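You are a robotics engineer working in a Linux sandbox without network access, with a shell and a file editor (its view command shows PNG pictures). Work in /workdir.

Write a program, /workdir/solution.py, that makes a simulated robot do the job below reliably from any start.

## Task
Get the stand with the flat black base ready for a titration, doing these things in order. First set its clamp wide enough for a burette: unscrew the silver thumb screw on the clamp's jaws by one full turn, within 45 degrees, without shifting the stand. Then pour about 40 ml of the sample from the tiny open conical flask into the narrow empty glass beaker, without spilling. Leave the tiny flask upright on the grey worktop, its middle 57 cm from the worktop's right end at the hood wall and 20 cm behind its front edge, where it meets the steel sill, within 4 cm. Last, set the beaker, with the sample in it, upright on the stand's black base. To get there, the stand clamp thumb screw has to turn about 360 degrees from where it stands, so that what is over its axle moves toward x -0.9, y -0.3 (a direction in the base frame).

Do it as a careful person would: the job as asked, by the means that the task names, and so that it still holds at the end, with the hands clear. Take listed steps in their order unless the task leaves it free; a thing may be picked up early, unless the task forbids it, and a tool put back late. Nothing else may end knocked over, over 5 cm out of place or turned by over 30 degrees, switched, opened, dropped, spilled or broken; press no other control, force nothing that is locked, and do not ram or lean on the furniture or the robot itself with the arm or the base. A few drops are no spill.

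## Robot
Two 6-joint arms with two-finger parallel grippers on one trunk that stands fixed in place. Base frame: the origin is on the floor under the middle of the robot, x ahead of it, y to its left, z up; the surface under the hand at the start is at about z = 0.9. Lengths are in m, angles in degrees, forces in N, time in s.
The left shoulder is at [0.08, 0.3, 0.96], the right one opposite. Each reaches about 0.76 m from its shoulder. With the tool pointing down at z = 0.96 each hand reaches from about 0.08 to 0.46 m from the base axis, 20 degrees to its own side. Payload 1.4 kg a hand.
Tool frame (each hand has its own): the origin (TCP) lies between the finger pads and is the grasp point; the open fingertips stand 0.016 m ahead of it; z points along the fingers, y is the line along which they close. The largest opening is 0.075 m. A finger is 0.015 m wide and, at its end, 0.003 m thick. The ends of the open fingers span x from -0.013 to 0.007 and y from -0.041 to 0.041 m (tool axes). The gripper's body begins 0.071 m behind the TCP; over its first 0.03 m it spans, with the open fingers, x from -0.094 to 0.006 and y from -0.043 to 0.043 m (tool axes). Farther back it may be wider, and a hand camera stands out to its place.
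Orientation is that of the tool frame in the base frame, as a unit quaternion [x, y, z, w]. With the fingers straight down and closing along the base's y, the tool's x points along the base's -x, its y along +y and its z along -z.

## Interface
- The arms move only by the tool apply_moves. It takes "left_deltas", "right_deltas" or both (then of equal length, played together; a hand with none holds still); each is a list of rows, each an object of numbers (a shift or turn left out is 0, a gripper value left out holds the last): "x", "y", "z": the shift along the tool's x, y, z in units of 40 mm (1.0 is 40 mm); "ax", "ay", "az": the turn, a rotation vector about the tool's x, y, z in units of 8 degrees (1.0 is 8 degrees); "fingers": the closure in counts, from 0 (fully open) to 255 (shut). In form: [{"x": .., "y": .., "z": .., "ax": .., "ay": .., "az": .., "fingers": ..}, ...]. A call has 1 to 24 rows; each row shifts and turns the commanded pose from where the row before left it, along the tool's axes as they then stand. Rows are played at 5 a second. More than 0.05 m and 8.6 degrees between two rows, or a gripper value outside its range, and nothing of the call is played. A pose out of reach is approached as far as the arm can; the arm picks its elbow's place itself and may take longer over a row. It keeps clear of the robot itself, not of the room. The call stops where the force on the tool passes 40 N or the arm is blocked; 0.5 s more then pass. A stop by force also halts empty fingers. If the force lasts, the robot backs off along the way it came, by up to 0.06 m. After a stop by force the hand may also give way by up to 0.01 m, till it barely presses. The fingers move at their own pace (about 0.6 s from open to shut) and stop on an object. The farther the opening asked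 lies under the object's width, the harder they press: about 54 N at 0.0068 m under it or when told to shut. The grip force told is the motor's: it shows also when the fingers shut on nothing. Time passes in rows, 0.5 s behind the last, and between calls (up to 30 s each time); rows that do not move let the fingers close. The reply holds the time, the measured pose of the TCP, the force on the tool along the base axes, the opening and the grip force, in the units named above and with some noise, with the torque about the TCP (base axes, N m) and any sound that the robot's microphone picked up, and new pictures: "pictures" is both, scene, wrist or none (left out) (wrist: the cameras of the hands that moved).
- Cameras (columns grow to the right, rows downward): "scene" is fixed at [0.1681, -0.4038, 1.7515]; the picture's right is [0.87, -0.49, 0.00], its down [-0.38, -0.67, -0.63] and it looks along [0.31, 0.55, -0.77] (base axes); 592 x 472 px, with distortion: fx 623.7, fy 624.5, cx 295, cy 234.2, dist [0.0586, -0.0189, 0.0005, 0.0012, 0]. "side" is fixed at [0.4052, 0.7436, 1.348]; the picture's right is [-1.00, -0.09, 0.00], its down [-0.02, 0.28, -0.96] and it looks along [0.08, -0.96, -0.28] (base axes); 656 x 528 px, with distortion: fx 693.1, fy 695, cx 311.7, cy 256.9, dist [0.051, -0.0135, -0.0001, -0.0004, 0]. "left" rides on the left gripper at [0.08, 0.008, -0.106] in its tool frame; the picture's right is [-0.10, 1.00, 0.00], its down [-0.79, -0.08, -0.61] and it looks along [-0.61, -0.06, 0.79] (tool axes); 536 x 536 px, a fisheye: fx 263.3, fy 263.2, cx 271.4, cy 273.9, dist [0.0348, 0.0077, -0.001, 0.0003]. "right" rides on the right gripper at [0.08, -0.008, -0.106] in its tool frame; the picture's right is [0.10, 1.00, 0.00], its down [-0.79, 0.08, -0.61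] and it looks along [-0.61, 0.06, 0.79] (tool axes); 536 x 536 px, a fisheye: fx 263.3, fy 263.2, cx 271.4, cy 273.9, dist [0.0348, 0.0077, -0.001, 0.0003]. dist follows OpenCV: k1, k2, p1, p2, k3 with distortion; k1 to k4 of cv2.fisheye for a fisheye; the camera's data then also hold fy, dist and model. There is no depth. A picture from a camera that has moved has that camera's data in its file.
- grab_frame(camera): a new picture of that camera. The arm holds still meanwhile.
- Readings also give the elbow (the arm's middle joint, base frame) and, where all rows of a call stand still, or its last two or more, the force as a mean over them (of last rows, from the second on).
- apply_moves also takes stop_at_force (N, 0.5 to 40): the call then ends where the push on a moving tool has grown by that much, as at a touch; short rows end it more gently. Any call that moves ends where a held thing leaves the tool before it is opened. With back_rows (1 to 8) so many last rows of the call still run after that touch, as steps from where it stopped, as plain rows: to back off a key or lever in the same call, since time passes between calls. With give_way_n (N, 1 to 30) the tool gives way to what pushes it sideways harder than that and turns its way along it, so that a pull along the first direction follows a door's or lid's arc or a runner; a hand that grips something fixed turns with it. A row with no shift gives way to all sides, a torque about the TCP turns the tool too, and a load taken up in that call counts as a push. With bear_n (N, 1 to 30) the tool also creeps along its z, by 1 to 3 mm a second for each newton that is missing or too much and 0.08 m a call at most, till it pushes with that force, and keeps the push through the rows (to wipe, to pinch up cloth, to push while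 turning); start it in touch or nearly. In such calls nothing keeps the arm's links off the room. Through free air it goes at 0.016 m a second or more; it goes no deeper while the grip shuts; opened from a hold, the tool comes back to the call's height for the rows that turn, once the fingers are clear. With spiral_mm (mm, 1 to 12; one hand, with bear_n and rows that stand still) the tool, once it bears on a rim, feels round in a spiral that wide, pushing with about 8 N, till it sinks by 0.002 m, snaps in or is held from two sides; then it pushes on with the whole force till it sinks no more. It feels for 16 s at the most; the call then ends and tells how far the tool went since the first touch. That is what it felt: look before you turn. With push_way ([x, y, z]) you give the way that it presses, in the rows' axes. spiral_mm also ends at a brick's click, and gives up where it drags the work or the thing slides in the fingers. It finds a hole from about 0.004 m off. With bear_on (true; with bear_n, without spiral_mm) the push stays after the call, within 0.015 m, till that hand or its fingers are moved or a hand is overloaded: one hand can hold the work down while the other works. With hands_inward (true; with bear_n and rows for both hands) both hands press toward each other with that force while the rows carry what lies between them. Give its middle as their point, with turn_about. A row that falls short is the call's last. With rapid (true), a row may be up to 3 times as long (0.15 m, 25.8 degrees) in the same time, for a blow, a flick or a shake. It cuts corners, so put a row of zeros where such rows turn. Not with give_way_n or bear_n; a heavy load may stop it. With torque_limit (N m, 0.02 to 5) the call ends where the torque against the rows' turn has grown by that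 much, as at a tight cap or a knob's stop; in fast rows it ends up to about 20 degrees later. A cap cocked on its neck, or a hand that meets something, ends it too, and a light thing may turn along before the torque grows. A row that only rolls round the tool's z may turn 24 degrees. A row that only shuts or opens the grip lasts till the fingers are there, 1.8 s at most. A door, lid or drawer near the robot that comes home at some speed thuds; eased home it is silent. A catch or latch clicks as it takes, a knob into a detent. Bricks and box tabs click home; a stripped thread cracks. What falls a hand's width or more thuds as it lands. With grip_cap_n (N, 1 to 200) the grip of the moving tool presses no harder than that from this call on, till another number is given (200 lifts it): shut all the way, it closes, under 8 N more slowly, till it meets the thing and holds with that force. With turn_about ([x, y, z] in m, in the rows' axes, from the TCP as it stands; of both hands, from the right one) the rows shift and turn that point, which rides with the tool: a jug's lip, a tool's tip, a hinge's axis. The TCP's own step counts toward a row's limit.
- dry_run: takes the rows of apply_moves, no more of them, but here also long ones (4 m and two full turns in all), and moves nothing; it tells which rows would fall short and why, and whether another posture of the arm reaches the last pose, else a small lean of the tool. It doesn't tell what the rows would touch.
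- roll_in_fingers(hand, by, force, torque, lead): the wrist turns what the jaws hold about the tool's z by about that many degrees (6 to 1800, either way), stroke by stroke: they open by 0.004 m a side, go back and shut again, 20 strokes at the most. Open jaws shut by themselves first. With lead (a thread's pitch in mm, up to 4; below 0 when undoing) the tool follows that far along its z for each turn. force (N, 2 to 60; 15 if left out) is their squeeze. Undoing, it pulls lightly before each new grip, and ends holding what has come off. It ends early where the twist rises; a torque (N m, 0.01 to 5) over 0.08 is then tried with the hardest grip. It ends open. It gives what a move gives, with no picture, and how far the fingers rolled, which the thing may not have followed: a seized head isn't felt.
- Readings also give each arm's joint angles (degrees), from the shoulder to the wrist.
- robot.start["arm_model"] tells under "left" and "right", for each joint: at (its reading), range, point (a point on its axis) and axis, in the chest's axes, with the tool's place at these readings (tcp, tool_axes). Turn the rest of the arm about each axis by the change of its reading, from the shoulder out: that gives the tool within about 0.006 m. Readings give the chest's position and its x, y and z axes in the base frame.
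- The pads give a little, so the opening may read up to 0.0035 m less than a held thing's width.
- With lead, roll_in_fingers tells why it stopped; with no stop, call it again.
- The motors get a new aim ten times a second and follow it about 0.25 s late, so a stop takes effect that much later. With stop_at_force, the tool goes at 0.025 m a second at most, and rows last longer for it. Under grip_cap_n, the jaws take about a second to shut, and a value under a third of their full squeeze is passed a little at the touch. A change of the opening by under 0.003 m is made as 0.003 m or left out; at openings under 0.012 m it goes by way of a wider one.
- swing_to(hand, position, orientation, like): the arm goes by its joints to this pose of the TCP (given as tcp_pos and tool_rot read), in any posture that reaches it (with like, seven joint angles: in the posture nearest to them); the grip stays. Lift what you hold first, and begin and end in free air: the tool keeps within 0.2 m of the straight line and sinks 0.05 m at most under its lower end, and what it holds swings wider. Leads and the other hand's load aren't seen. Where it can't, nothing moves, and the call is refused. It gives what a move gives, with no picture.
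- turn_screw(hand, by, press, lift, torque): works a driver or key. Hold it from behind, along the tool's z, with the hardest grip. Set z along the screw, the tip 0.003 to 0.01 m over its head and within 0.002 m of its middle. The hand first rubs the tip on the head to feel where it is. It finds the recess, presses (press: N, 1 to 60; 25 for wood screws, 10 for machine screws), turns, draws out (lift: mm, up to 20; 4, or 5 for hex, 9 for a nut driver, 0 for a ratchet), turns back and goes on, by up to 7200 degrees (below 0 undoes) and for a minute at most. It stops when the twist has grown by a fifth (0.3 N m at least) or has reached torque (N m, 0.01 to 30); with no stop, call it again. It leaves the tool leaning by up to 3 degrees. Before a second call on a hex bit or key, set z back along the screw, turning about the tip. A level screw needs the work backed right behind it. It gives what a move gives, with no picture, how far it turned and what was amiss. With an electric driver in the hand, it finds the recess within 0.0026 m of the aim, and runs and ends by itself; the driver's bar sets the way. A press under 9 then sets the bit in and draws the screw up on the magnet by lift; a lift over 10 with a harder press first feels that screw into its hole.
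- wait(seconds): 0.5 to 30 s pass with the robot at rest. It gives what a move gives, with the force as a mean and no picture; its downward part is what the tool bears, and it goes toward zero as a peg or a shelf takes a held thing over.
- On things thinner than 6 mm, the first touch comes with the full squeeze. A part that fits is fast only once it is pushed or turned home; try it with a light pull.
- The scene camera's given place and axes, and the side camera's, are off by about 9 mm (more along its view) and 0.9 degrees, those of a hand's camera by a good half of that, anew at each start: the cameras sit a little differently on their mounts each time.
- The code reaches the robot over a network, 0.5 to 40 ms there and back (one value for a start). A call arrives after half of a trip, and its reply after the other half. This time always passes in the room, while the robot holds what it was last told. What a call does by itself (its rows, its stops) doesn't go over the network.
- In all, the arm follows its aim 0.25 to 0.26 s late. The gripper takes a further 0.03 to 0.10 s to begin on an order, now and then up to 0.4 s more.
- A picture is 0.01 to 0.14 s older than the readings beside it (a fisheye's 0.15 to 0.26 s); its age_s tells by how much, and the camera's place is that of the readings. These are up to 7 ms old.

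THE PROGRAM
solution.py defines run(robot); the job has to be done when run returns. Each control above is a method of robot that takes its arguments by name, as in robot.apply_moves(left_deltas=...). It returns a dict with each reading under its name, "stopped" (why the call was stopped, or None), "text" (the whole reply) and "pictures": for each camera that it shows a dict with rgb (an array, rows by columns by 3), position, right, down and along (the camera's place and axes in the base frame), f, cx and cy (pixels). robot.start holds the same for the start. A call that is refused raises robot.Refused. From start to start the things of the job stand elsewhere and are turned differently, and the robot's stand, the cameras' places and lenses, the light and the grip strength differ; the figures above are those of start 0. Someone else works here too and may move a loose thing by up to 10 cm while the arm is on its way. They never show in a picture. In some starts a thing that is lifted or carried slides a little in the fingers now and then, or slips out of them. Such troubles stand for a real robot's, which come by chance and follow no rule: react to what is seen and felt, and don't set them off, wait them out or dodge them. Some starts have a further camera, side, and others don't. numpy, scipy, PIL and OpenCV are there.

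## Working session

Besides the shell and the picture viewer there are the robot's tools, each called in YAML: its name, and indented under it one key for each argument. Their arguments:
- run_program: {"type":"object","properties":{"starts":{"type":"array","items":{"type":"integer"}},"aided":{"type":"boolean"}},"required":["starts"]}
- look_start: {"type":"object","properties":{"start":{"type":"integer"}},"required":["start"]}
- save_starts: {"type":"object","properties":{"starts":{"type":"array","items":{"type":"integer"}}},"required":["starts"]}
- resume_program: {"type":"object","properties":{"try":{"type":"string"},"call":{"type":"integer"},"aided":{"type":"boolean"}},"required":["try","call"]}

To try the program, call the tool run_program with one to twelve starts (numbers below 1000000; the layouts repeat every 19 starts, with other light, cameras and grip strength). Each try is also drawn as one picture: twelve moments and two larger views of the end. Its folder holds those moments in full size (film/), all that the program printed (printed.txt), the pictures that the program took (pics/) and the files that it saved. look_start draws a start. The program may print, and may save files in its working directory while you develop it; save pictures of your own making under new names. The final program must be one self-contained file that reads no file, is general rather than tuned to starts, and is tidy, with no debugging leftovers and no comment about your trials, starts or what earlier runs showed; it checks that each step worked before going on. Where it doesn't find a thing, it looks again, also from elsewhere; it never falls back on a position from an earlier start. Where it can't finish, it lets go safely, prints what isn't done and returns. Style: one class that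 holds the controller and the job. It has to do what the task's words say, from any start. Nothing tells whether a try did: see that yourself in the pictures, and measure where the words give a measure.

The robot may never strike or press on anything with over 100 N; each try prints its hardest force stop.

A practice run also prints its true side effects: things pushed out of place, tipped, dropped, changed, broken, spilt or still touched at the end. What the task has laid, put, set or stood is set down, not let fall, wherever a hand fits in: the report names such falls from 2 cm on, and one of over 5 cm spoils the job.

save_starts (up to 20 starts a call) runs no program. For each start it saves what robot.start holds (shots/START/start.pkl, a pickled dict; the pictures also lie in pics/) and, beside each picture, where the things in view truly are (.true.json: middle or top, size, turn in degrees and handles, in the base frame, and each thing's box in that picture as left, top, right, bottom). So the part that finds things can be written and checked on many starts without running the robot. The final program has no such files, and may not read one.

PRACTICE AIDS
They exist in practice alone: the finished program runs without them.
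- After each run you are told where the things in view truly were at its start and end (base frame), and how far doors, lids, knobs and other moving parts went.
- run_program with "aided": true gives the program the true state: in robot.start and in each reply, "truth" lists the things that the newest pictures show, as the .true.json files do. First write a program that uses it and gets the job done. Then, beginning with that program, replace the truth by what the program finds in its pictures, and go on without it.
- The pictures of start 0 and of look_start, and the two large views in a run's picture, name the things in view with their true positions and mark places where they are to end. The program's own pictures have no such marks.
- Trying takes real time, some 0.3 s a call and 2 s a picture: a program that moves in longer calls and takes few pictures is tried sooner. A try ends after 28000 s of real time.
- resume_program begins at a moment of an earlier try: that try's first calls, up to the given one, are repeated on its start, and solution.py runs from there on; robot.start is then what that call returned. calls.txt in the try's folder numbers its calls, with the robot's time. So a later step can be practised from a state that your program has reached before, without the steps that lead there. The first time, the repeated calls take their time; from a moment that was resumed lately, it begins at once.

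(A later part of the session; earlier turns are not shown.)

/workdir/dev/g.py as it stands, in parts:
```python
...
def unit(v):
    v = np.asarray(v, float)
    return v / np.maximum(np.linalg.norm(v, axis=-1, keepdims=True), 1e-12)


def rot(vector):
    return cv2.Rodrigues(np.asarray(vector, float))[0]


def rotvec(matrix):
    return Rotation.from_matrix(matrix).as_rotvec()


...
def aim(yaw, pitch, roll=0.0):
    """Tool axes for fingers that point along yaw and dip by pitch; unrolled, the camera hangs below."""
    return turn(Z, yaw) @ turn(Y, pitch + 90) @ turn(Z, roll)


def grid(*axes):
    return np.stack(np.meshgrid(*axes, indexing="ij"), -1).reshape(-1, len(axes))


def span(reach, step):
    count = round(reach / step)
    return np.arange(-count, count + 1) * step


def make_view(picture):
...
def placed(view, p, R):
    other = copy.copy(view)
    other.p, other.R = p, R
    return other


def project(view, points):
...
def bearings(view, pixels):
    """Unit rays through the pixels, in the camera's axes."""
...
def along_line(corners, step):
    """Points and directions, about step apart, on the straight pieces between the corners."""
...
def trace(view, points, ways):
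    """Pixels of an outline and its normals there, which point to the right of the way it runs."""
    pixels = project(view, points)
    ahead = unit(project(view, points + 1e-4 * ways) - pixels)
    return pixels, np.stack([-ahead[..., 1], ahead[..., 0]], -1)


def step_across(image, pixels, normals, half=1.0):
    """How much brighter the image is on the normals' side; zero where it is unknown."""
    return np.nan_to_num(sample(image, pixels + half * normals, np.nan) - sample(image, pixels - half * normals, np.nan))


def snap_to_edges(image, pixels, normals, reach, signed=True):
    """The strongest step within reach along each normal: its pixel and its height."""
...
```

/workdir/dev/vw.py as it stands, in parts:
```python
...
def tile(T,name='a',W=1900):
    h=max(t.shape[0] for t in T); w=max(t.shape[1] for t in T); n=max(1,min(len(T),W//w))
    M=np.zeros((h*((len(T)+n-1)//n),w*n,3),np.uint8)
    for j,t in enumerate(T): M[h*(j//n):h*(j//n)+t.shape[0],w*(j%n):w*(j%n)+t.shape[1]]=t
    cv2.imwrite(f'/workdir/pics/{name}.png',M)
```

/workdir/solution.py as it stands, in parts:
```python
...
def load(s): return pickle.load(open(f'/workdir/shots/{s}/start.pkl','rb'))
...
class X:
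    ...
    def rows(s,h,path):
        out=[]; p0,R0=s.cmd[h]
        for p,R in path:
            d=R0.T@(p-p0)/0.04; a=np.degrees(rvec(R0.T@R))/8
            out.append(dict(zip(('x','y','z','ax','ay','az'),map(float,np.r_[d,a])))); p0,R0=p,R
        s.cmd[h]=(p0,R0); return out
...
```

```bash
cd /workdir/dev; cat > k.py <<'E'


HANDS = ("left", "right")
JOINTS = [0, 1, 3, 4, 5, 6]
OPEN = 0.075
FINGER_OUTLINE = np.array([[7, 21.5, -49.2], [7, 6.4, -12.9], [5.3, 2.5, 16], [5.3, 0, 16],
                           [-7.7, 0, 16], [-37.2, 0.6, -22]]) / 1000
# An arm's errors: six joint offsets (rad), six joint compliances (rad per N m), turn and shift of its camera.
ERROR_MEAN = np.r_[np.zeros(6), np.radians([0, 0.04, 0.05, 0.55, 0.55, 0.55]), np.zeros(6)]
ERROR_SPREAD = np.r_[np.radians([1.5] * 6 + [0.01, 0.02, 0.04, 0.15, 0.25, 0.3] + [0.4] * 3), [0.008] * 3]


class Trouble(Exception):
    """A step that did not work."""


class TitrationSetup:
    def __init__(self, robot):
        self.robot = robot
        self.reading = dict(robot.start)
        self.arms = {hand: self.model_arm(hand) for hand in HANDS}
        self.views = []
        self.landmarks = None

    # ---- Arm model

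    def model_arm(self, hand):
        model, chest = self.reading["arm_model"][hand], np.array(self.reading["chest position"])
        return Record(home=np.radians(model["at"])[JOINTS], limits=np.radians(model["range"])[JOINTS],
                      axes=unit(np.array(model["axis"])[JOINTS]), points=np.array(model["point"])[JOINTS] + chest,
                      tcp=np.array(model["tcp"]) + chest,
                      R=Rotation.from_matrix(np.transpose(model["tool_axes"])).as_matrix(),
                      command=self.read_pose(hand), errors=ERROR_MEAN.copy(), mount=None, drift=np.zeros(6))

    def read_pose(self, hand):
        return (np.array(self.reading[hand + "_tcp_pos"]),
                Rotation.from_quat(self.reading[hand + "_tool_rot"]).as_matrix())

    def joints(self, hand):
        return np.radians(self.reading[hand + "_joint angles"])[JOINTS]

    def chain(self, hand, q):
        """The tool's place and axes at these joint angles, and a point on each joint's axis with that axis."""
        arm, R, shift, points, axes = self.arms[hand], np.eye(3), np.zeros(3), [], []
        for axis, point, angle in zip(arm.axes, arm.points, q - arm.home):
            points.append(R @ point + shift)
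            axes.append(R @ axis)
            R = R @ rot(axis * angle)
            shift = points[-1] - R @ point
        return R @ arm.tcp + shift, R @ arm.R, np.array(points), np.array(axes)

    def solve_joints(self, hand, p, R, q):
        limits = self.arms[hand].limits + np.radians([[3, -3], [3, -3], [18, -3], [3, -3], [3, -3], [3, -3]])
        for _ in range(60):
            place, axes_now, points, axes = self.chain(hand, q)
            miss = np.r_[p - place, 0.2 * rotvec(R @ axes_now.T)]
            if np.linalg.norm(miss) < 2e-5:
                return q
            slope = np.vstack([np.cross(axes, place - points).T, 0.2 * axes.T])
            step = np.linalg.solve(slope.T @ slope + 1e-4 * np.eye(6), slope.T @ miss)
            q = np.clip(q + step * min(1, 0.4 / np.abs(step).max()), *limits.T)
        raise Trouble(f"the {hand} hand does not reach {np.round(p, 3)}")

    def gravity_torques(self, hand, q):
        p, R, points, axes = self.chain(hand, q)
        centres = np.vstack([(points[1:4] + points[2:5]) / 2, points[4], p + R @ [-0.044, 0, -0.11]])
        weights = np.outer([1.2, 0.9, 0.45, 0.4, 0.8], -9.81 * Z)
        return np.array([axes[j] @ np.cross(centres - points[j], weights)[max(j - 1, 0):].sum(0) for j in range(6)])

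    def bend(self, hand, q):
        """By how much the links stand off the angles that the motors read."""
        errors = self.arms[hand].errors
        return errors[:6] + errors[6:12] * self.gravity_torques(hand, q)

    def modelled_pose(self, hand, q):
        return self.chain(hand, q + self.bend(hand, q))[:2]

    def exact_joints(self, hand):
        """Joint angles refined by the finer reading of the tool's pose."""
        q, (p, R) = self.joints(hand), self.read_pose(hand)
        place, axes_now, points, axes = self.chain(hand, q)
        slope = np.vstack([np.cross(axes, place - points).T, 0.1 * axes.T])
        return q + np.linalg.solve(slope.T @ slope + 0.03 * np.eye(6), slope.T @ np.r_[p - place, 0.1 * rotvec(R @ axes_now.T)])

    def pose(self, hand):
        """Where the tool truly is: the readings, corrected by the calibration and by the latest picture."""
        (p, R), drift = self.modelled_pose(hand, self.exact_joints(hand)), self.arms[hand].drift
        return p + drift[3:], rot(drift[:3]) @ R

    def motor_angles(self, hand, p, R, near):
        """The joint readings at which the tool truly has this pose."""
        drift = self.arms[hand].drift
        q = self.solve_joints(hand, p - drift[3:], rot(-drift[:3]) @ R, near)
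        return q - self.bend(hand, q - self.bend(hand, q))

    # ---- Motion

    def call(self, control, **arguments):
        reply = getattr(self.robot, control)(**arguments)
        self.reading.update(reply)
        return reply

    def play(self, hand, poses, **options):
        """Commands the poses, given as the motors read them, one to a row. Tells whether all were played."""
        arm = self.arms[hand]
        for first in range(0, len(poses), 24):
            rows, (p0, R0) = [], arm.command
            for p, R in poses[first:first + 24]:
                steps = np.r_[R0.T @ (p - p0) / 0.04, np.degrees(rotvec(R0.T @ R)) / 8]
                rows.append(dict(zip(("x", "y", "z", "ax", "ay", "az"), map(float, steps))))
                p0, R0 = p, R
            stopped = self.call("apply_moves", **{hand + "_deltas": rows}, **options)["stopped"]
            arm.command = self.read_pose(hand) if stopped else (p0, R0)
            if stopped:
                return False
        return True

    def move(self, hand, p, R=None, speed=0.14, spin=26.0):
        """Takes the tool straight to a true pose, starting and ending gently."""
        R = self.pose(hand)[1] if R is None else R
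        p0, R0 = self.arms[hand].command
        p1, R1 = self.chain(hand, self.motor_angles(hand, np.asarray(p, float), R, self.joints(hand)))[:2]
        twist = rotvec(R0.T @ R1)
        count = int(np.ceil(5 * max(np.linalg.norm(p1 - p0) / speed, np.degrees(np.linalg.norm(twist)) / spin, 0.2)))
        shares = (1 - np.cos(np.pi * np.arange(1, count + 1) / count)) / 2
        poses, q = [(p0 + share * (p1 - p0), R0 @ rot(share * twist)) for share in shares], self.joints(hand)
        for place, axes in poses:
            q = self.solve_joints(hand, place, axes, q)
        if not self.play(hand, poses + poses[-1:]):
            raise Trouble(f"the {hand} arm was stopped on its way")

    def set_opening(self, hand, width, **options):
        row = {"fingers": float(np.clip(255 * (1 - width / OPEN), 0, 255))}
        self.call("apply_moves", **{hand + "_deltas": [row]}, **options)
        return self.reading[hand + "_grip_width"]

    # ---- Cameras and calibration

    def camera_pose(self, hand, p, R):
        arm = self.arms[hand]
        return p + R @ (arm.mount[0] + arm.errors[15:]), R @ rot(arm.errors[12:15]) @ arm.mount[1]

    def look(self, hand):
        """A picture of the hand's camera, placed by the landmarks once there are any."""
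        view = make_view(self.call("grab_frame", camera=hand)["pictures"][hand])
        p, R = self.read_pose(hand)
        view.hand, view.q, view.opening = hand, self.exact_joints(hand), self.reading[hand + "_grip_width"]
        view.mount = R.T @ (view.p - p), R.T @ view.R
        even = cv2.createCLAHE(2, (4, 4)).apply(view.grey.astype(np.uint8))
        spots, looks = cv2.SIFT_create(2000, contrastThreshold=0.02, enable_precise_upscale=True).detectAndCompute(even, None)
        view.rays = bearings(view, [spot.pt for spot in spots])
        view.looks = np.sqrt(looks / np.maximum(looks.sum(1, keepdims=True), 1))
        if self.landmarks is not None:
            self.locate(view)
        return view

    def fit_fingers(self, hand):
        """Finds the camera's true mount from the fingers' outline; keeps it and its weight for the adjustment."""
        arm = self.arms[hand]
        views = [view for view in self.views if view.hand == hand and view.opening > OPEN - 0.001]
        arm.mount = (np.mean([view.mount[0] for view in views], 0),
                     Rotation.from_matrix([view.mount[1] for view in views]).mean().as_matrix())
        image, corners = np.mean([view.grey for view in views], 0), FINGER_OUTLINE + OPEN / 2 * Y
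        sides = along_line(corners, 0.0015), along_line(corners[::-1] * [1, -1, 1], 0.0015)
        points, ways = (np.vstack(part) for part in zip(*sides))

        def seen(error):
            return placed(views[0], arm.mount[0] + error[3:], rot(error[:3]) @ arm.mount[1])

        shifts = grid(*[span(0.024, 0.002)] * 3)
        outlines = trace(seen(np.zeros(6)), points - shifts[:, None], ways)
        error = np.r_[0, 0, 0, shifts[step_across(ndimage.gaussian_filter(image, 2), *outlines, 2).mean(1).argmax()]]
        for reach in (6, 3, 2):
            pixels, normals = trace(seen(error), points, ways)
            edges, heights = snap_to_edges(image, pixels, normals, reach)
            fit = optimize.least_squares(
                lambda e: np.r_[((project(seen(e), points) - edges) * normals).sum(1) * np.minimum(heights / 25, 1) / 0.6,
                                e / ERROR_SPREAD[12:]], error, loss="soft_l1", x_scale=ERROR_SPREAD[12:])
            error = fit.x
        arm.errors[12:] = error
        arm.prior = np.r_[ERROR_MEAN[:12], error]
        arm.prior_weight = np.diag(ERROR_SPREAD ** -2.0)
        arm.prior_weight[12:, 12:] = fit.jac.T @ fit.jac

    @staticmethod
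    def match(a, b, gate):
        """Pairs of features that look alike and lie within gate (rad) of each other's epipolar plane."""
        rays_a, rays_b = a.rays @ a.R.T, b.rays @ b.R.T
        planes = unit(np.cross(b.p - a.p, rays_a)).astype(np.float32)
        likeness = (a.looks @ b.looks.T) * (np.abs(planes @ rays_b.T.astype(np.float32)) < gate)
        i, j = np.arange(len(rays_a)), likeness.argmax(1)
        best, mutual = likeness[i, j], likeness.argmax(0)[j] == i
        likeness[i, j] = 0
        good = mutual & (best > 0.88) & (1 - best < 0.6 * (1 - likeness.max(1)))
        if a.hand == b.hand:
            good &= np.linalg.norm(a.rays - b.rays[j], axis=1) > 0.01
        return np.column_stack([i, j[i]])[good]

    def build_tracks(self, gate):
        """Joins matched features into landmarks: their places and every sighting of them."""
        views = self.views
        starts = np.cumsum([0] + [len(view.rays) for view in views])
        links = np.vstack([self.match(views[a], views[b], gate) + starts[[a, b]]
                           for b in range(len(views)) for a in range(b)
                           if 0.02 < np.linalg.norm(views[a].p - views[b].p) < 0.35])
        labels = connected_components(sparse.coo_matrix((np.ones(len(links)), links.T), shape=(starts[-1],) * 2))[1]
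        owners = np.repeat(np.arange(len(views)), np.diff(starts))
        world = np.vstack([view.rays @ view.R.T for view in views])
        eyes, order, places, tracks = np.array([view.p for view in views]), np.argsort(labels), [], []
        for track in np.split(order, np.flatnonzero(np.diff(labels[order])) + 1):
            if len(track) < 3 or len(set(owners[track])) < len(track):
                continue
            across = np.eye(3) - world[track, :, None] * world[track, None, :]
            place = np.linalg.solve(across.sum(0) + 1e-6 * np.eye(3), np.einsum("nij,nj->i", across, eyes[owners[track]]))
            sights = place - eyes[owners[track]]
            distance = np.linalg.norm(sights, axis=1)
            if 0.09 < distance.min() < 2 and np.median(np.linalg.norm(unit(sights) - world[track], axis=1)) < gate / 2:
                places.append(place)
                tracks.append(track)
        if len(tracks) < 100:
            raise Trouble("the hand cameras see too little to calibrate the arms")
        features = np.concatenate(tracks)
        return Record(places=np.array(places), which=np.repeat(np.arange(len(tracks)), [len(t) for t in tracks]),
                      owners=owners[features], rays=np.vstack([view.rays for view in views])[features],
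                      looks=np.vstack([view.looks for view in views])[features])

    @staticmethod
    def sighting_errors(sights, rays, tolerance):
        """Angles by which the rays miss their landmarks, robust weights, and slopes by the landmark and the camera."""
        first = unit(np.cross(rays, [0.3, 0.2, 0.9]))
        across = np.stack([first, np.cross(rays, first)], 1)
        misses = np.einsum("nij,nj->ni", across, unit(sights))
        weights = 1 / (1 + (misses ** 2).sum(1) / tolerance ** 2) / 0.002 ** 2
        by_place = across / np.linalg.norm(sights, axis=1)[:, None, None]
        return misses, weights, by_place, np.concatenate([np.cross(by_place, sights[:, None]), -by_place], 2)

    def adjust(self, marks, tolerance):
        """One Gauss-Newton step on the landmarks, the cameras' poses and both arms' errors."""
        views, size = self.views, 6 * len(self.views) + 36
        eyes, axes = np.array([view.p for view in views]), np.array([view.R for view in views])
        misses, weights, by_place, by_camera = self.sighting_errors(
            marks.places[marks.which] - eyes[marks.owners],
            np.einsum("nij,nj->ni", axes[marks.owners], marks.rays), tolerance)

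        def blocks(slopes, index, width):
            scaled = slopes * np.sqrt(weights)[:, None, None]
            return sparse.bsr_matrix((scaled, index, np.arange(len(index) + 1)), shape=(2 * len(index), width)).tocsr()

        cameras, places = blocks(by_camera, marks.owners, size), blocks(by_place, marks.which, marks.places.size)
        misses = (misses * np.sqrt(weights)[:, None]).ravel()
        own = np.tile(10 * np.eye(3), (len(marks.places), 1, 1))
        np.add.at(own, marks.which, np.einsum("n,nij,nik->njk", weights, by_place, by_place))
        inverse = sparse.bsr_matrix((np.linalg.inv(own), np.arange(len(own)), np.arange(len(own) + 1))).tocsr()
        cross = cameras.T @ places
        normal = (cameras.T @ cameras - cross @ inverse @ cross.T).toarray()
        pull = cameras.T @ misses - cross @ (inverse @ (places.T @ misses))
        columns = {hand: slice(size - 36 + 18 * k, size - 18 + 18 * k) for k, hand in enumerate(HANDS)}
        trust = np.repeat([1 / np.radians(0.15), 1 / 0.001], 3)
        for k, view in enumerate(views):
            p, R, points, joint_axes = self.chain(view.hand, view.q + self.bend(view.hand, view.q))
            eye, eye_axes = self.camera_pose(view.hand, p, R)
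            by_joint = np.vstack([joint_axes.T, np.cross(joint_axes, eye - points).T])
            slope = np.zeros((6, size))
            slope[:, 6 * k:6 * k + 6] = np.eye(6)
            slope[:, columns[view.hand]] = -np.hstack([by_joint, by_joint * self.gravity_torques(view.hand, view.q),
                                                       np.kron(np.eye(2), R)])
            slope *= trust[:, None]
            normal += slope.T @ slope
            pull += slope.T @ (trust * np.r_[rotvec(view.R @ eye_axes.T), view.p - eye])
        for hand, arm in self.arms.items():
            normal[columns[hand], columns[hand]] += arm.prior_weight
            pull[columns[hand]] += arm.prior_weight @ (arm.errors - arm.prior)
        step = -np.linalg.solve(normal, pull)
        marks.places -= (inverse @ (places.T @ misses + cross.T @ step)).reshape(-1, 3)
        for view, change in zip(views, step.reshape(-1, 6)):
            view.p, view.R = view.p + change[3:], rot(change[:3]) @ view.R
        for hand, arm in self.arms.items():
            arm.errors = arm.errors + step[columns[hand]]
        return weights * 0.002 ** 2

    def calibrate(self):
        """Maps landmarks from the kept pictures, and with them the errors of both arms and their cameras."""
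        if self.landmarks is None:
            for hand in HANDS:
                self.fit_fingers(hand)
            for view in self.views:
                view.p, view.R = self.camera_pose(view.hand, *self.modelled_pose(view.hand, view.q))
            marks = self.build_tracks(0.16)
            for tolerance in np.geomspace(0.06, 0.004, 12):
                self.adjust(marks, tolerance)
        marks = self.build_tracks(0.012)
        for tolerance in np.geomspace(0.005, 0.002, 6):
            fit = self.adjust(marks, tolerance)
        self.landmarks = Record(places=marks.places[marks.which[fit > 0.3]], looks=marks.looks[fit > 0.3])
        for arm in self.arms.values():
            arm.drift = np.zeros(6)

    def locate(self, view):
        """Places a new picture by the landmarks in it and notes how far the arm is off its model."""
        hand, marks = view.hand, self.landmarks
        p, R = self.modelled_pose(hand, view.q)
        eye, eye_axes = view.p, view.R = self.camera_pose(hand, p, R)
        near = unit(marks.places - eye).astype(np.float32) @ (eye_axes @ view.rays.T).astype(np.float32) > np.cos(0.05)
        likeness = (marks.looks @ view.looks.T) * near
        good = likeness.max(0) > 0.9
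        places, rays = marks.places[likeness.argmax(0)[good]], view.rays[good]
        trust = np.repeat([np.radians(0.4), 0.002], 3) ** -2
        for tolerance in np.geomspace(0.02, 0.002, 12):
            misses, weights, _, slopes = self.sighting_errors(places - view.p, rays @ view.R.T, tolerance)
            step = -np.linalg.solve(np.einsum("n,nij,nik->jk", weights, slopes, slopes) + np.diag(trust),
                                    np.einsum("n,nij,ni->j", weights, slopes, misses)
                                    + trust * np.r_[rotvec(view.R @ eye_axes.T), view.p - eye])
            view.p, view.R = view.p + step[3:], rot(step[:3]) @ view.R
        view.sightings = int((weights * 0.002 ** 2 > 0.4).sum())
        if view.sightings < 25:
            view.p, view.R = eye, eye_axes
        twist = view.R @ eye_axes.T
        self.arms[hand].drift = np.r_[rotvec(twist), view.p + twist @ (p - eye) - p]
E
cat > harness.py <<'E'


import pickle as _pk, time as _tm
np.set_printoptions(precision=4,suppress=True,linewidth=200)
class Rec:
    def __init__(s,robot):
        s.r=robot; s.start=robot.start; s.Refused=robot.Refused; s.f=open('log.pkl','wb'); _pk.dump(robot.start,s.f); s.n=0
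    def __getattr__(s,name):
        def f(**kw):
            r=getattr(s.r,name)(**kw); s.n+=1; _pk.dump((name,kw,r),s.f); s.f.flush(); return r
        return f
_dbg=[None]
def say(*a):
    if _dbg[0] is None: _dbg[0]=open('dbg.txt','w')
    print(*a,file=_dbg[0],flush=True)
E
cat > rp.py <<'E'
import pickle,glob,sys,os,numpy as np
def rundir(run): return sorted(glob.glob(f'/workdir/runs/{run}*'))[0] if not os.path.isdir(f'/workdir/runs/{run}') else f'/workdir/runs/{run}'
def readlog(run):
    f=open(rundir(run)+'/log.pkl','rb'); start=pickle.load(f); L=[]
    while True:
        try: L.append(pickle.load(f))
        except EOFError: return start,L
class End(BaseException): pass
class Replay:
    class Refused(Exception): pass
    def __init__(s,run): s.start,s.L=readlog(run); s.n=0
    def __getattr__(s,name):
        if name.startswith('__'): raise AttributeError(name)
        def f(**kw):
            if s.n>=len(s.L) or s.L[s.n][0]!=name: raise End(f'call {s.n} {name}')
            s.n+=1; return s.L[s.n-1][2]
        return f
E
cat > e5.py <<'E'
SURVEY=[((0.33,0.27,1.12),(0,55,0)),((0.38,0.20,1.20),(-15,25,35)),((0.40,0.12,1.16),(-30,35,70)),((0.36,0.06,1.12),(-45,45,0)),((0.42,0.10,1.10),(-25,60,-20)),((0.40,0.05,1.20),(-15,35,-60)),((0.36,0.12,1.24),(-35,10,-20)),((0.30,0.20,1.18),(-35,45,0))]
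def survey(j):
    for h in HANDS:
        p,R=j.pose(h); j.move(h,[p[0] if p[2]<1 else min(p[0],0.38),p[1],max(p[2],1.06)],R)
    for h,s in(('left',1),('right',-1)):
        for p,a in SURVEY:
            j.move(h,np.array(p)*[1,s,1],aim(a[0]*s,a[1],a[2]*s)); j.views.append(j.look(h))
        j.move(h,[0.27,0.3*s,1.12],aim(0,55))
    j.calibrate()
def run(robot):
    r=Rec(robot); j=TitrationSetup(r); t=_tm.time()
    survey(j); say(_tm.time()-t,len(j.landmarks.places))
    for h in HANDS: e=j.arms[h].errors; say(h,np.degrees(e[:15]).round(2),e[15:]*1000)
    T={t['name']:t for t in robot.start['truth']}
    o=np.array(T['hood worktop']['centre'])-[0.725,0.905,0.885]
    W=np.array([0.558,-0.095,1.11])+o
    def see(h,p,R):
        j.arms[h].drift[:]=0; j.move(h,p,R); v=j.look(h); d=j.arms[h].drift; say(h,p,v.sightings,np.degrees(d[:3]).round(2),(d[3:]*1000).round(1)); return v
    h='right'
    for p,a in(([0.42,-0.2,1.14],(20,50,0)),([0.48,-0.13,1.21],(25,35,0)),([0.50,-0.16,1.18],(35,20,-30))): see(h,p+o,aim(*a))
    a=unit([0.32,-0.95,0]); f=np.array([a[1],-a[0],0])
    def sf(al,ph):
        r=np.cos(np.radians(ph))*Z+np.sin(np.radians(ph))*f; z=-(np.cos(np.radians(al))*a+np.sin(np.radians(al))*r); x=unit(a-z*(z@a)); return np.c_[x,np.cross(z,x),z]
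    for al,ph,d in((80,60,0.06),(60,70,0.06),(50,90,0.05),(55,60,0.05),(60,70,0.1)): R=sf(al,ph); see(h,W-d*R[:,2],R)
    j.move(h,[0.40,-0.2,1.14],aim(20,40)); j.move(h,[0.27,-0.3,1.12],aim(0,55))
    h='left'
    for p,a in(([0.42,0.12,1.08],(-25,55,0)),([0.39,0.16,1.03],(-15,30,0))): see(h,p+o,aim(*a))
E
cat > build.sh <<'E'
#!/bin/bash
cd /workdir/dev; cat "$@" > ../solution.py; python3 -m py_compile ../solution.py
E
chmod +x build.sh; ./build.sh g.py k.py harness.py e5.py
cat > dry.py <<'E'
# kinematic dry run of a survey list on all starts
import sys; sys.path.insert(0,'/workdir')
from solution import *
import pickle
class Fake:
    Refused=Exception
    def __init__(s,i): s.start=pickle.load(open(f'/workdir/shots/{i}/start.pkl','rb'))
for i in (0,1,3,4,13):
    j=TitrationSetup(Fake(i))
    def play(hand,poses,**o):
        q=j.joints(hand)
        for p,R in poses: q=j.solve_joints(hand,p,R,q)
        j.arms[hand].command=(p,R); j.reading[hand+'_tcp_pos']=p; j.reading[hand+'_tool_rot']=Rotation.from_matrix(R).as_quat(); j.reading[hand+'_joint angles']=np.insert(np.degrees(q),2,0)
        if i==0: print(hand,len(poses),np.degrees(q).round())
        return True
    j.play=play; j.look=lambda h:None; j.calibrate=lambda:None
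    survey(j)
E
OMP_NUM_THREADS=1 python3 dry.py
```

```text
Traceback (most recent call last):
  File "/workdir/dev/dry.py", line 17, in <module>
    survey(j)
    ~~~~~~^^^
  File "/workdir/solution.py", line 457, in survey
    p,R=j.pose(h); j.move(h,[p[0] if p[2]<1 else min(p[0],0.38),p[1],max(p[2],1.06)],R)
                   ~~~~~~^^^^^^^^^^^^^^^^^^^^^^^^^^^^^^^^^^^^^^^^^^^^^^^^^^^^^^^^^^^^^^
  File "/workdir/solution.py", line 242, in move
    p1, R1 = self.chain(hand, self.motor_angles(hand, np.asarray(p, float), R, self.joints(hand)))[:2]
                              ~~~~~~~~~~~~~~~~~^^^^^^^^^^^^^^^^^^^^^^^^^^^^^^^^^^^^^^^^^^^^^^^^^^
  File "/workdir/solution.py", line 213, in motor_angles
    q = self.solve_joints(hand, p - drift[3:], rot(-drift[:3]) @ R, near)
  File "/workdir/solution.py", line 182, in solve_joints
    raise Trouble(f"the {hand} hand does not reach {np.round(p, 3)}")
solution.Trouble: the left hand does not reach [0.305 0.302 1.06 ]
```

```bash
cd /workdir/dev; python3 - <<'E'
s=open('k.py').read()
s=s.replace('''    def solve_joints(self, hand, p, R, q):
        limits = self.arms[hand].limits + np.radians([[3, -3], [3, -3], [18, -3], [3, -3], [3, -3], [3, -3]])
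''','''    def solve_joints(self, hand, p, R, q, margin=3.0):
        limits = self.arms[hand].limits + np.radians(margin) * np.outer([1, 1, 6, 1, 1, 1], [1, -1])
''').replace("q = self.solve_joints(hand, place, axes, q)","q = self.solve_joints(hand, place, axes, q, margin=-1.0)")
s=s.replace("np.outer([1, 1, 6, 1, 1, 1], [1, -1])","np.column_stack([[1, 1, 6, 1, 1, 1], -np.ones(6)])")
open('k.py','w').write(s)
s=open('e5.py').read()
s=s.replace("j.move(h,[p[0] if p[2]<1 else min(p[0],0.38),p[1],max(p[2],1.06)],R)","j.move(h,[min(p[0],0.33),p[1],1.08],aim(0,65))")
open('e5.py','w').write(s)
E
sed -i 's/q=j.solve_joints(hand,p,R,q)/q=j.solve_joints(hand,p,R,q,-1)/' dry.py
./build.sh g.py k.py harness.py e5.py; OMP_NUM_THREADS=1 python3 dry.py
```

```text
left 6 [ -1. -15.  95.  74.  90.  -1.]
right 4 [  0. -10.  91.  73.  90.   0.]
left 4 [  8. -15.  88.  71.  95.   7.]
left 12 [ 26. -22.  95.  42. 100. -30.]
left 10 [ 36. -13.  94.  42.  95. -67.]
left 13 [37. -2. 82. 54. 84. -6.]
left 9 [27. 18. 57. 74. 91. 22.]
left 12 [ 38.  -0.  71.  55. 109.  74.]
left 12 [ 23. -26. 100.  25.  79.  18.]
left 9 [ 17. -18.  78.  75.  77. -13.]
left 9 [ -0. -27.  95.  76.  90.  -0.]
right 3 [  8. -15.  88.  71.  95.   7.]
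right 12 [ 26. -22.  94.  42. 100. -30.]
right 10 [ 36. -13.  94.  42.  95. -67.]
right 13 [37. -2. 82. 54. 84. -6.]
right 9 [27. 18. 57. 74. 91. 22.]
right 12 [ 38.  -0.  71.  55. 109.  74.]
right 12 [ 23. -26. 100.  25.  78.  18.]
right 9 [ 17. -18.  78.  75.  77. -13.]
right 9 [ -0. -26.  95.  76.  90.  -0.]
```

run_program:
  starts: [0,1,13,9]
  aided: true

```text
start 0: the program ran to its end; ended at 90 s after 58 calls; force stops 0; side effects: none; picture: runs/005_start0/film.png
truly, at the start (base frame, m): stand clamp thumb screw middle [0.557, -0.092, 1.11], turned to 0.0 degrees (shut 0.0, open 720.0); tiny conical flask middle [0.46, 0.15, 0.953], turned -90.0 degrees; narrow beaker middle [0.447, 0.059, 0.941], turned -32.0 degrees; hood worktop middle [0.725, 0.905, 0.885], turned -90.0 degrees; retort stand base top [0.517, -0.087, 0.919], turned -90.0 degrees; heat knob middle [0.429, 0.335, 0.966], turned to 0.0 degrees (shut 0.0, open 270.0); spare hose middle [0.427, -0.26, 0.892]; pliers middle [0.471, -0.341, 0.907], turned 173.0 degrees; stir knob middle [0.429, 0.24, 0.966], turned to 90.0 degrees (shut 0.0, open 270.0); pliers handle middle [0.457, -0.368, 0.907], turned to -0.0 degrees (shut 0.0, open 24.0); funnel adaptor middle [0.58, -0.329, 1.059], turned -90.0 degrees; filter flask middle [0.58, -0.321, 0.975], turned -90.0 degrees; funnel clamp middle [0.58, -0.366, 1.09], turned -90.0 degrees; white wipe middle [0.492, -0.436, 0.901], its own corners [[0.436, -0.409, 0.901], [0.439, -0.409, 0.902], [0.548, -0.412, 0.902], [0.545, -0.412, 0.901]], 55% lying open; filter funnel middle [0.58, -0.322, 1.167], turned -62.0 degrees; hotplate stirrer middle [0.513, 0.288, 1.15], turned -90.0 degrees
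truly, at the end (base frame, m): stand clamp thumb screw middle [0.557, -0.092, 1.11], turned to 0.0 degrees (shut 0.0, open 720.0); tiny conical flask middle [0.46, 0.15, 0.953], turned -90.0 degrees; narrow beaker middle [0.447, 0.059, 0.941], turned -32.0 degrees; hood worktop middle [0.725, 0.905, 0.885], turned -90.0 degrees; retort stand base top [0.517, -0.087, 0.919], turned -90.0 degrees; stir knob middle [0.429, 0.24, 0.966], turned to 90.0 degrees (shut 0.0, open 270.0); hotplate power switch middle [0.499, 0.208, 0.929], turned to 11.0 degrees (shut -11.0, open 11.0); heat knob middle [0.429, 0.335, 0.966], turned to 0.0 degrees (shut 0.0, open 270.0); hotplate stirrer middle [0.513, 0.288, 1.15], turned -90.0 degrees; large flask middle [0.548, 0.29, 1.101], turned -104.0 degrees; cold water valve middle [0.28, -0.501, 1.135], turned to 180.0 degrees (shut 0.0, open 180.0); air valve middle [0.28, -0.501, 1.209], turned to -0.0 degrees (shut 0.0, open 180.0); pump plug middle [0.291, -0.505, 0.985], turned -117.0 degrees; thermometer middle [0.548, 0.286, 1.166], turned -135.0 degrees; nitrogen valve middle [0.28, -0.501, 1.279], turned to -0.0 degrees (shut 0.0, open 180.0); stand clamp jaw middle [0.527, -0.074, 1.109], turned to 0.1 degrees (shut 0.0, open 55.0)
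truly, parts that move: stand clamp thumb screw turns from 0 (shut) to 720 (open) degrees: 0 at the start, 0 to 0 on the way, 0 at the end; heat knob turns from 0 (shut) to 270 (open) degrees: 0 at the start, 0 to 0 on the way, 0 at the end; stir knob turns from 0 (shut) to 270 (open) degrees: 90 at the start, 90 to 90 on the way, 90 at the end; pliers handle turns from 0 (shut) to 24 (open) degrees: -0 at the start, -0 to -0 on the way, -0 at the end; cold water valve turns from 0 (shut) to 180 (open) degrees: 180 at the start, 180 to 180 on the way, 180 at the end; air valve turns from 0 (shut) to 180 (open) degrees: -0 at the start, -0 to -0 on the way, -0 at the end; stand clamp jaw turns from 0 (shut) to 55 (open) degrees: 0.1 at the start, 0.1 to 0.1 on the way, 0.1 at the end; hotplate power switch turns from -11 (shut) to 11 (open) degrees: 11 at the start, 11 to 11 on the way, 11 at the end

start 1: the program crashed; ended at 62 s after 38 calls; force stops 0; side effects: none; picture: runs/005_start1/film.png
truly, at the start (base frame, m): stand clamp thumb screw middle [0.607, -0.142, 1.11], turned to 0.0 degrees (shut 0.0, open 720.0); tiny conical flask middle [0.51, 0.1, 0.953], turned -90.0 degrees; narrow beaker middle [0.49, 0.012, 0.941], turned 2.0 degrees; hood worktop middle [0.775, 0.855, 0.885], turned -90.0 degrees; retort stand base top [0.567, -0.137, 0.919], turned -90.0 degrees; spare hose middle [0.477, -0.317, 0.891]; heat knob middle [0.479, 0.285, 0.966], turned to 0.0 degrees (shut 0.0, open 270.0); stir knob middle [0.479, 0.19, 0.966], turned to 90.0 degrees (shut 0.0, open 270.0); pliers middle [0.521, -0.391, 0.907], turned 173.0 degrees; pliers handle middle [0.507, -0.418, 0.907], turned to -0.0 degrees (shut 0.0, open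 24.0); hotplate stirrer middle [0.563, 0.238, 1.15], turned -90.0 degrees; pump plug middle [0.341, -0.555, 0.985], turned -117.0 degrees; hotplate power switch middle [0.549, 0.158, 0.929], turned to 11.0 degrees (shut -11.0, open 11.0); white wipe middle [0.542, -0.486, 0.901], its own corners [[0.486, -0.459, 0.901], [0.489, -0.459, 0.902], [0.598, -0.462, 0.902], [0.595, -0.462, 0.901]], 55% lying open; filter flask middle [0.63, -0.371, 0.975], turned -90.0 degrees; retort stand middle [0.579, -0.115, 1.21], turned -90.0 degrees
truly, at the end (base frame, m): stand clamp thumb screw middle [0.607, -0.142, 1.11], turned to 0.0 degrees (shut 0.0, open 720.0); tiny conical flask middle [0.51, 0.1, 0.953], turned -90.0 degrees; narrow beaker middle [0.49, 0.012, 0.941], turned 2.0 degrees; hood worktop middle [0.775, 0.855, 0.885], turned -90.0 degrees; retort stand base top [0.567, -0.137, 0.919], turned -90.0 degrees; stand clamp jaw middle [0.577, -0.124, 1.109], turned to 0.1 degrees (shut 0.0, open 55.0); filter cake middle [0.63, -0.372, 1.146], turned -47.0 degrees; filter funnel middle [0.63, -0.372, 1.167], turned -62.0 degrees; funnel adaptor middle [0.63, -0.379, 1.059], turned -90.0 degrees; funnel clamp middle [0.63, -0.416, 1.09], turned -90.0 degrees; heat knob middle [0.479, 0.285, 0.966], turned to 0.0 degrees (shut 0.0, open 270.0); spare hose middle [0.477, -0.317, 0.891]; retort stand middle [0.579, -0.115, 1.21], turned -90.0 degrees; pliers middle [0.521, -0.391, 0.907], turned 173.0 degrees; filter flask middle [0.63, -0.371, 0.975], turned -90.0 degrees; stir knob middle [0.479, 0.19, 0.966], turned to 90.0 degrees (shut 0.0, open 270.0)
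truly, parts that move: stand clamp thumb screw turns from 0 (shut) to 720 (open) degrees: 0 at the start, 0 to 0 on the way, 0 at the end; heat knob turns from 0 (shut) to 270 (open) degrees: 0 at the start, 0 to 0 on the way, 0 at the end; stir knob turns from 0 (shut) to 270 (open) degrees: 90 at the start, 90 to 90 on the way, 90 at the end; pliers handle turns from 0 (shut) to 24 (open) degrees: -0 at the start, -0 to -0 on the way, -0 at the end; hotplate power switch turns from -11 (shut) to 11 (open) degrees: 11 at the start, 11 to 11 on the way, 11 at the end; cold water valve turns from 0 (shut) to 180 (open) degrees: 180 at the start, 180 to 180 on the way, 180 at the end; air valve turns from 0 (shut) to 180 (open) degrees: -0 at the start, -0 to -0 on the way, -0 at the end; stand clamp jaw turns from 0 (shut) to 55 (open) degrees: 0.1 at the start, 0.1 to 0.1 on the way, 0.1 at the end
Traceback (most recent call last):
  File "solution.py", line 473, in run
    for p,a in(([0.42,-0.2,1.14],(20,50,0)),([0.48,-0.13,1.21],(25,35,0)),([0.50,-0.16,1.18],(35,20,-30))): see(h,p+o,aim(*a))
                                                                                                            ~~~^^^^^^^^^^^^^^^
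  File "solution.py", line 471, in see
    j.arms[h].drift[:]=0; j.move(h,p,R); v=j.look(h); d=j.arms[h].drift; say(h,p,v.sightings,np.degrees(d[:3]).round(2),(d[3:]*1000).round(1)); return v
                          ~~~~~~^^^^^^^
  File "solution.py", line 242, in move
    p1, R1 = self.chain(hand, self.motor_angles(hand, np.asarray(p, float), R, self.joints(hand)))[:2]
                              ~~~~~~~~~~~~~~~~~^^^^^^^^^^^^^^^^^^^^^^^^^^^^^^^^^^^^^^^^^^^^^^^^^^
  File "solution.py", line 213, in motor_angles
    q = self.solve_joints(hand, p - drift[3:], rot(-drift[:3]) @ R, near)
  File "solution.py", line 182, in solve_joints
    raise Trouble(f"the {hand} hand does not reach {np.round(p, 3)}")
<run_path>.Trouble: the right hand does not reach [ 0.53 -0.18  1.21]

start 13: the program ran to its end; ended at 88 s after 58 calls; force stops 0; side effects: none; picture: runs/005_start13/film.png
truly, at the start (base frame, m): stand clamp thumb screw middle [0.557, -0.142, 1.11], turned to 0.0 degrees (shut 0.0, open 720.0); tiny conical flask middle [0.448, 0.108, 0.953], turned 98.0 degrees; narrow beaker middle [0.482, 0.012, 0.941], turned -170.0 degrees; hood worktop middle [0.725, 0.855, 0.885], turned -90.0 degrees; retort stand base top [0.517, -0.137, 0.919], turned -90.0 degrees; funnel adaptor middle [0.58, -0.379, 1.059], turned -90.0 degrees; filter flask middle [0.58, -0.371, 0.975], turned -90.0 degrees; heat knob middle [0.429, 0.285, 0.966], turned to 0.0 degrees (shut 0.0, open 270.0); spare hose middle [0.427, -0.31, 0.892]; pliers middle [0.471, -0.391, 0.907], turned 173.0 degrees; funnel clamp middle [0.58, -0.416, 1.09], turned -90.0 degrees; filter cake middle [0.58, -0.372, 1.146], turned -47.0 degrees; filter funnel middle [0.58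, -0.372, 1.167], turned -62.0 degrees; stir knob middle [0.429, 0.19, 0.966], turned to 90.0 degrees (shut 0.0, open 270.0); pliers handle middle [0.457, -0.418, 0.907], turned to -0.0 degrees (shut 0.0, open 24.0); stand clamp jaw middle [0.527, -0.124, 1.109], turned to 0.2 degrees (shut 0.0, open 55.0)
truly, at the end (base frame, m): stand clamp thumb screw middle [0.557, -0.142, 1.11], turned to 0.0 degrees (shut 0.0, open 720.0); tiny conical flask middle [0.448, 0.108, 0.953], turned 98.0 degrees; narrow beaker middle [0.482, 0.012, 0.941], turned -170.0 degrees; hood worktop middle [0.725, 0.855, 0.885], turned -90.0 degrees; retort stand base top [0.517, -0.137, 0.919], turned -90.0 degrees; stir knob middle [0.429, 0.19, 0.966], turned to 90.0 degrees (shut 0.0, open 270.0); hotplate power switch middle [0.499, 0.158, 0.929], turned to 11.0 degrees (shut -11.0, open 11.0); heat knob middle [0.429, 0.285, 0.966], turned to 0.0 degrees (shut 0.0, open 270.0); hotplate stirrer middle [0.513, 0.238, 1.15], turned -90.0 degrees; large flask middle [0.548, 0.24, 1.101], turned -104.0 degrees; thermometer middle [0.548, 0.236, 1.166], turned -135.0 degrees; cold water valve middle [0.28, -0.551, 1.135], turned to 180.0 degrees (shut 0.0, open 180.0); air valve middle [0.28, -0.551, 1.209], turned to -0.0 degrees (shut 0.0, open 180.0); stand clamp jaw middle [0.527, -0.124, 1.109], turned to 0.1 degrees (shut 0.0, open 55.0); retort stand middle [0.529, -0.115, 1.21], turned -90.0 degrees; spare hose middle [0.427, -0.31, 0.892]
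truly, parts that move: stand clamp thumb screw turns from 0 (shut) to 720 (open) degrees: 0 at the start, 0 to 0 on the way, 0 at the end; heat knob turns from 0 (shut) to 270 (open) degrees: 0 at the start, 0 to 0 on the way, 0 at the end; stir knob turns from 0 (shut) to 270 (open) degrees: 90 at the start, 90 to 90 on the way, 90 at the end; pliers handle turns from 0 (shut) to 24 (open) degrees: -0 at the start, -0 to -0 on the way, -0 at the end; stand clamp jaw turns from 0 (shut) to 55 (open) degrees: 0.2 at the start, 0.1 to 0.2 on the way, 0.1 at the end; cold water valve turns from 0 (shut) to 180 (open) degrees: 180 at the start, 180 to 180 on the way, 180 at the end; hotplate power switch turns from -11 (shut) to 11 (open) degrees: 11 at the start, 11 to 11 on the way, 11 at the end; air valve turns from 0 (shut) to 180 (open) degrees: -0 at the start, -0 to -0 on the way, -0 at the end

start 9: the program crashed; ended at 62 s after 38 calls; force stops 0; side effects: none; picture: runs/005_start9/film.png
truly, at the start (base frame, m): stand clamp thumb screw middle [0.607, -0.042, 1.11], turned to 0.0 degrees (shut 0.0, open 720.0); tiny conical flask middle [0.502, 0.201, 0.953], turned -175.0 degrees; narrow beaker middle [0.482, 0.107, 0.941], turned -28.0 degrees; hood worktop middle [0.775, 0.955, 0.885], turned -90.0 degrees; retort stand base top [0.567, -0.037, 0.919], turned -90.0 degrees; pump plug middle [0.341, -0.455, 0.985], turned -117.0 degrees; stir knob middle [0.479, 0.29, 0.966], turned to 90.0 degrees (shut 0.0, open 270.0); spare hose middle [0.477, -0.21, 0.892]; pliers handle middle [0.507, -0.318, 0.907], turned to -0.0 degrees (shut 0.0, open 24.0); pliers middle [0.521, -0.291, 0.907], turned 173.0 degrees; heat knob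 middle [0.479, 0.385, 0.966], turned to 0.0 degrees (shut 0.0, open 270.0); white wipe middle [0.542, -0.386, 0.901], its own corners [[0.486, -0.359, 0.901], [0.489, -0.359, 0.902], [0.598, -0.362, 0.902], [0.595, -0.362, 0.901]], 55% lying open; hotplate stirrer middle [0.563, 0.338, 1.15], turned -90.0 degrees; cold water valve middle [0.33, -0.451, 1.135], turned to 180.0 degrees (shut 0.0, open 180.0); vacuum hose middle [0.366, -0.531, 0.706]; filter flask middle [0.63, -0.271, 0.975], turned -90.0 degrees
truly, at the end (base frame, m): stand clamp thumb screw middle [0.607, -0.042, 1.11], turned to 0.0 degrees (shut 0.0, open 720.0); tiny conical flask middle [0.502, 0.201, 0.953], turned -175.0 degrees; narrow beaker middle [0.482, 0.107, 0.941], turned -28.0 degrees; hood worktop middle [0.775, 0.955, 0.885], turned -90.0 degrees; retort stand base top [0.567, -0.037, 0.919], turned -90.0 degrees; stand clamp jaw middle [0.577, -0.024, 1.109], turned to 0.1 degrees (shut 0.0, open 55.0); filter funnel middle [0.63, -0.272, 1.167], turned -62.0 degrees; funnel adaptor middle [0.63, -0.279, 1.059], turned -90.0 degrees; funnel clamp middle [0.63, -0.316, 1.09], turned -90.0 degrees; stir knob middle [0.479, 0.29, 0.966], turned to 90.0 degrees (shut 0.0, open 270.0); spare hose middle [0.477, -0.21, 0.892]; heat knob middle [0.479, 0.385, 0.966], turned to 0.0 degrees (shut 0.0, open 270.0); retort stand middle [0.579, -0.015, 1.21], turned -90.0 degrees; pliers middle [0.521, -0.291, 0.907], turned 173.0 degrees; filter flask middle [0.63, -0.271, 0.975], turned -90.0 degrees; pliers handle middle [0.507, -0.318, 0.907], turned to -0.0 degrees (shut 0.0, open 24.0)
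truly, parts that move: stand clamp thumb screw turns from 0 (shut) to 720 (open) degrees: 0 at the start, 0 to 0 on the way, 0 at the end; stir knob turns from 0 (shut) to 270 (open) degrees: 90 at the start, 90 to 90 on the way, 90 at the end; pliers handle turns from 0 (shut) to 24 (open) degrees: -0 at the start, -0 to -0 on the way, -0 at the end; heat knob turns from 0 (shut) to 270 (open) degrees: 0 at the start, 0 to 0 on the way, 0 at the end; cold water valve turns from 0 (shut) to 180 (open) degrees: 180 at the start, 180 to 180 on the way, 180 at the end; air valve turns from 0 (shut) to 180 (open) degrees: -0 at the start, -0 to -0 on the way, -0 at the end; nitrogen valve turns from 0 (shut) to 180 (open) degrees: -0 at the start, -0 to -0 on the way, -0 at the end; stand clamp jaw turns from 0 (shut) to 55 (open) degrees: 0.1 at the start, 0.1 to 0.1 on the way, 0.1 at the end
Traceback (most recent call last):
  File "solution.py", line 473, in run
    for p,a in(([0.42,-0.2,1.14],(20,50,0)),([0.48,-0.13,1.21],(25,35,0)),([0.50,-0.16,1.18],(35,20,-30))): see(h,p+o,aim(*a))
                                                                                                            ~~~^^^^^^^^^^^^^^^
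  File "solution.py", line 471, in see
    j.arms[h].drift[:]=0; j.move(h,p,R); v=j.look(h); d=j.arms[h].drift; say(h,p,v.sightings,np.degrees(d[:3]).round(2),(d[3:]*1000).round(1)); return v
                          ~~~~~~^^^^^^^
  File "solution.py", line 242, in move
    p1, R1 = self.chain(hand, self.motor_angles(hand, np.asarray(p, float), R, self.joints(hand)))[:2]
                              ~~~~~~~~~~~~~~~~~^^^^^^^^^^^^^^^^^^^^^^^^^^^^^^^^^^^^^^^^^^^^^^^^^^
  File "solution.py", line 213, in motor_angles
    q = self.solve_joints(hand, p - drift[3:], rot(-drift[:3]) @ R, near)
  File "solution.py", line 182, in solve_joints
    raise Trouble(f"the {hand} hand does not reach {np.round(p, 3)}")
<run_path>.Trouble: the right hand does not reach [ 0.53 -0.08  1.21]
```

```bash
cd /workdir/dev; export OMP_NUM_THREADS=1; cat ../runs/005_*/dbg.txt; cat gauge.py
```

```text
85.67943906784058 2364
left [ 0.28 -0.47  1.16  0.9   0.67 -1.17  0.    0.04  0.05  0.58  0.5   0.55 -0.62 -0.04 -0.53] [-2.5356  0.1431 -6.5376]
right [ 0.22 -0.65  1.12  0.55 -0.74  2.32  0.    0.03  0.04  0.5   0.51  0.55  0.38  0.61  0.13] [ 5.0833  8.7042 -0.061 ]
right [ 0.42 -0.2   1.14] 74 [-0.04 -0.13 -0.3 ] [-0.1 -0.3  0. ]
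right [ 0.48 -0.13  1.21] 43 [ 0.01 -0.16 -0.06] [-1.3 -1.3 -2.4]
right [ 0.5  -0.16  1.18] 23 [0. 0. 0.] [ 0. -0.  0.]
right [ 0.5128 -0.1212  1.1395] 14 [0. 0. 0.] [ 0. -0.  0.]
right [ 0.5213 -0.139   1.1278] 4 [0. 0. 0.] [ 0. -0.  0.]
right [ 0.532  -0.1377  1.11  ] 6 [0. 0. 0.] [0. 0. 0.]
right [ 0.5335 -0.1335  1.1305] 5 [0. 0. 0.] [0. 0. 0.]
right [ 0.4968 -0.1684  1.1396] 5 [0. 0. 0.] [ 0. -0.  0.]
left [0.42 0.12 1.08] 33 [ 0.04 -0.03  0.25] [-0.2  0.5  1.3]
left [0.39 0.16 1.03] 17 [0. 0. 0.] [0. 0. 0.]
88.59031963348389 2786
left [ 0.36 -0.15  0.55  0.29 -0.4   2.6   0.    0.04  0.05  0.56  0.49  0.55 -0.18  0.19  0.47] [ 2.6357 -0.6134  0.8487]
right [ 0.09 -0.23  1.2   0.43  0.47 -2.7   0.    0.04  0.05  0.55  0.5   0.55  0.38 -0.14 -0.14] [-10.8327  -0.9951   8.6285]
right [ 0.47 -0.25  1.14] 43 [ 0.07 -0.06 -0.28] [-1.4 -0.3 -0.5]
84.21066546440125 2003
left [-0.08 -0.16  0.67  1.27 -0.62 -0.63  0.    0.04  0.05  0.56  0.5   0.55 -0.48  0.26 -0.47] [-5.0008 -1.0077  8.6916]
right [ 0.72 -0.15  1.01  0.54  1.03 -0.36  0.    0.04  0.05  0.57  0.52  0.55  0.28  0.12 -0.03] [  6.992   -6.2481 -16.9536]
right [ 0.42 -0.25  1.14] 47 [ 0.1  -0.03 -0.25] [-0.2  0.1 -0.4]
right [ 0.48 -0.18  1.21] 42 [ 0.01  0.13 -0.22] [-1.7 -2.2 -0.9]
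right [ 0.5  -0.21  1.18] 13 [0. 0. 0.] [0. 0. 0.]
right [ 0.5128 -0.1712  1.1395] 8 [0. 0. 0.] [ 0. -0.  0.]
right [ 0.5213 -0.189   1.1278] 5 [0. 0. 0.] [0. 0. 0.]
right [ 0.532  -0.1877  1.11  ] 1 [0. 0. 0.] [ 0. -0.  0.]
right [ 0.5335 -0.1835  1.1305] 4 [0. 0. 0.] [0. 0. 0.]
right [ 0.4968 -0.2184  1.1396] 7 [0. 0. 0.] [0. 0. 0.]
left [0.42 0.07 1.08] 49 [-0.06  0.05  0.16] [ 0.1  1.4 -0.1]
left [0.39 0.11 1.03] 18 [0. 0. 0.] [-0.  0.  0.]
86.21615409851074 2477
left [ 0.32  0.39  0.59 -0.77  1.07 -1.98  0.    0.03  0.05  0.53  0.51  0.55  0.31  0.02  0.13] [1.7677 6.0682 0.6697]
right [ 0.46  0.39  0.33 -1.16 -0.14 -2.85  0.    0.04  0.06  0.55  0.5   0.55  0.36 -0.23  0.04] [-4.9529 -1.2601  6.2406]
right [ 0.47 -0.15  1.14] 66 [-0.05  0.03 -0.19] [-0.2 -1.1 -0.6]
from lib import *
V,off,E=pickle.load(open('sfm1.pkl','rb')); S=pickle.load(open('sfm2.pkl','rb'))
G=rot(-np.radians([-0.25,-1.15,-0.09])); t=np.array([0.0054,-0.0014,0.0086]); sc=-0.0112; c0=np.array([0.45,0,1.0])
fix=lambda P:((P-c0-t)/(1+sc))@G.T+c0+np.array([0.0043,0.0014,0.0046])
X=fix(S['X']); n=np.bincount(S['pi'][S['err']<1],minlength=len(X))
m=(n>5)&(np.abs(X[:,2]-0.9)<0.006)&(X[:,0]>0.41)&(X[:,0]<0.9)
print(m.sum(),np.linalg.lstsq(np.c_[X[m,:2]-c0[:2],np.ones(m.sum())],X[m,2],rcond=None)[0], np.histogram(X[(n>5)&(X[:,0]>0.41),2],np.arange(0.89,0.925,0.002))[0])
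out=[]
for k,v in enumerate(V): out.append(dict(run=v['run'],i=v['i'],name=v['name'],R=G@S['R'][k],p=fix(S['p'][k]),o=v['o'],n=((S['ci']==k)&(S['err']<1)).sum()))
pickle.dump(out,open('views.pkl','wb'))
desc=np.vstack([v['d'] for v in V])[S['ob']]; ok=(S['err']<1)&(n[S['pi']]>5)
pickle.dump(dict(X=X,pi=S['pi'][ok],d=desc[ok],cp=np.array([o['p'] for o in out])[S['ci'][ok]]),open('map.pkl','wb'))
```

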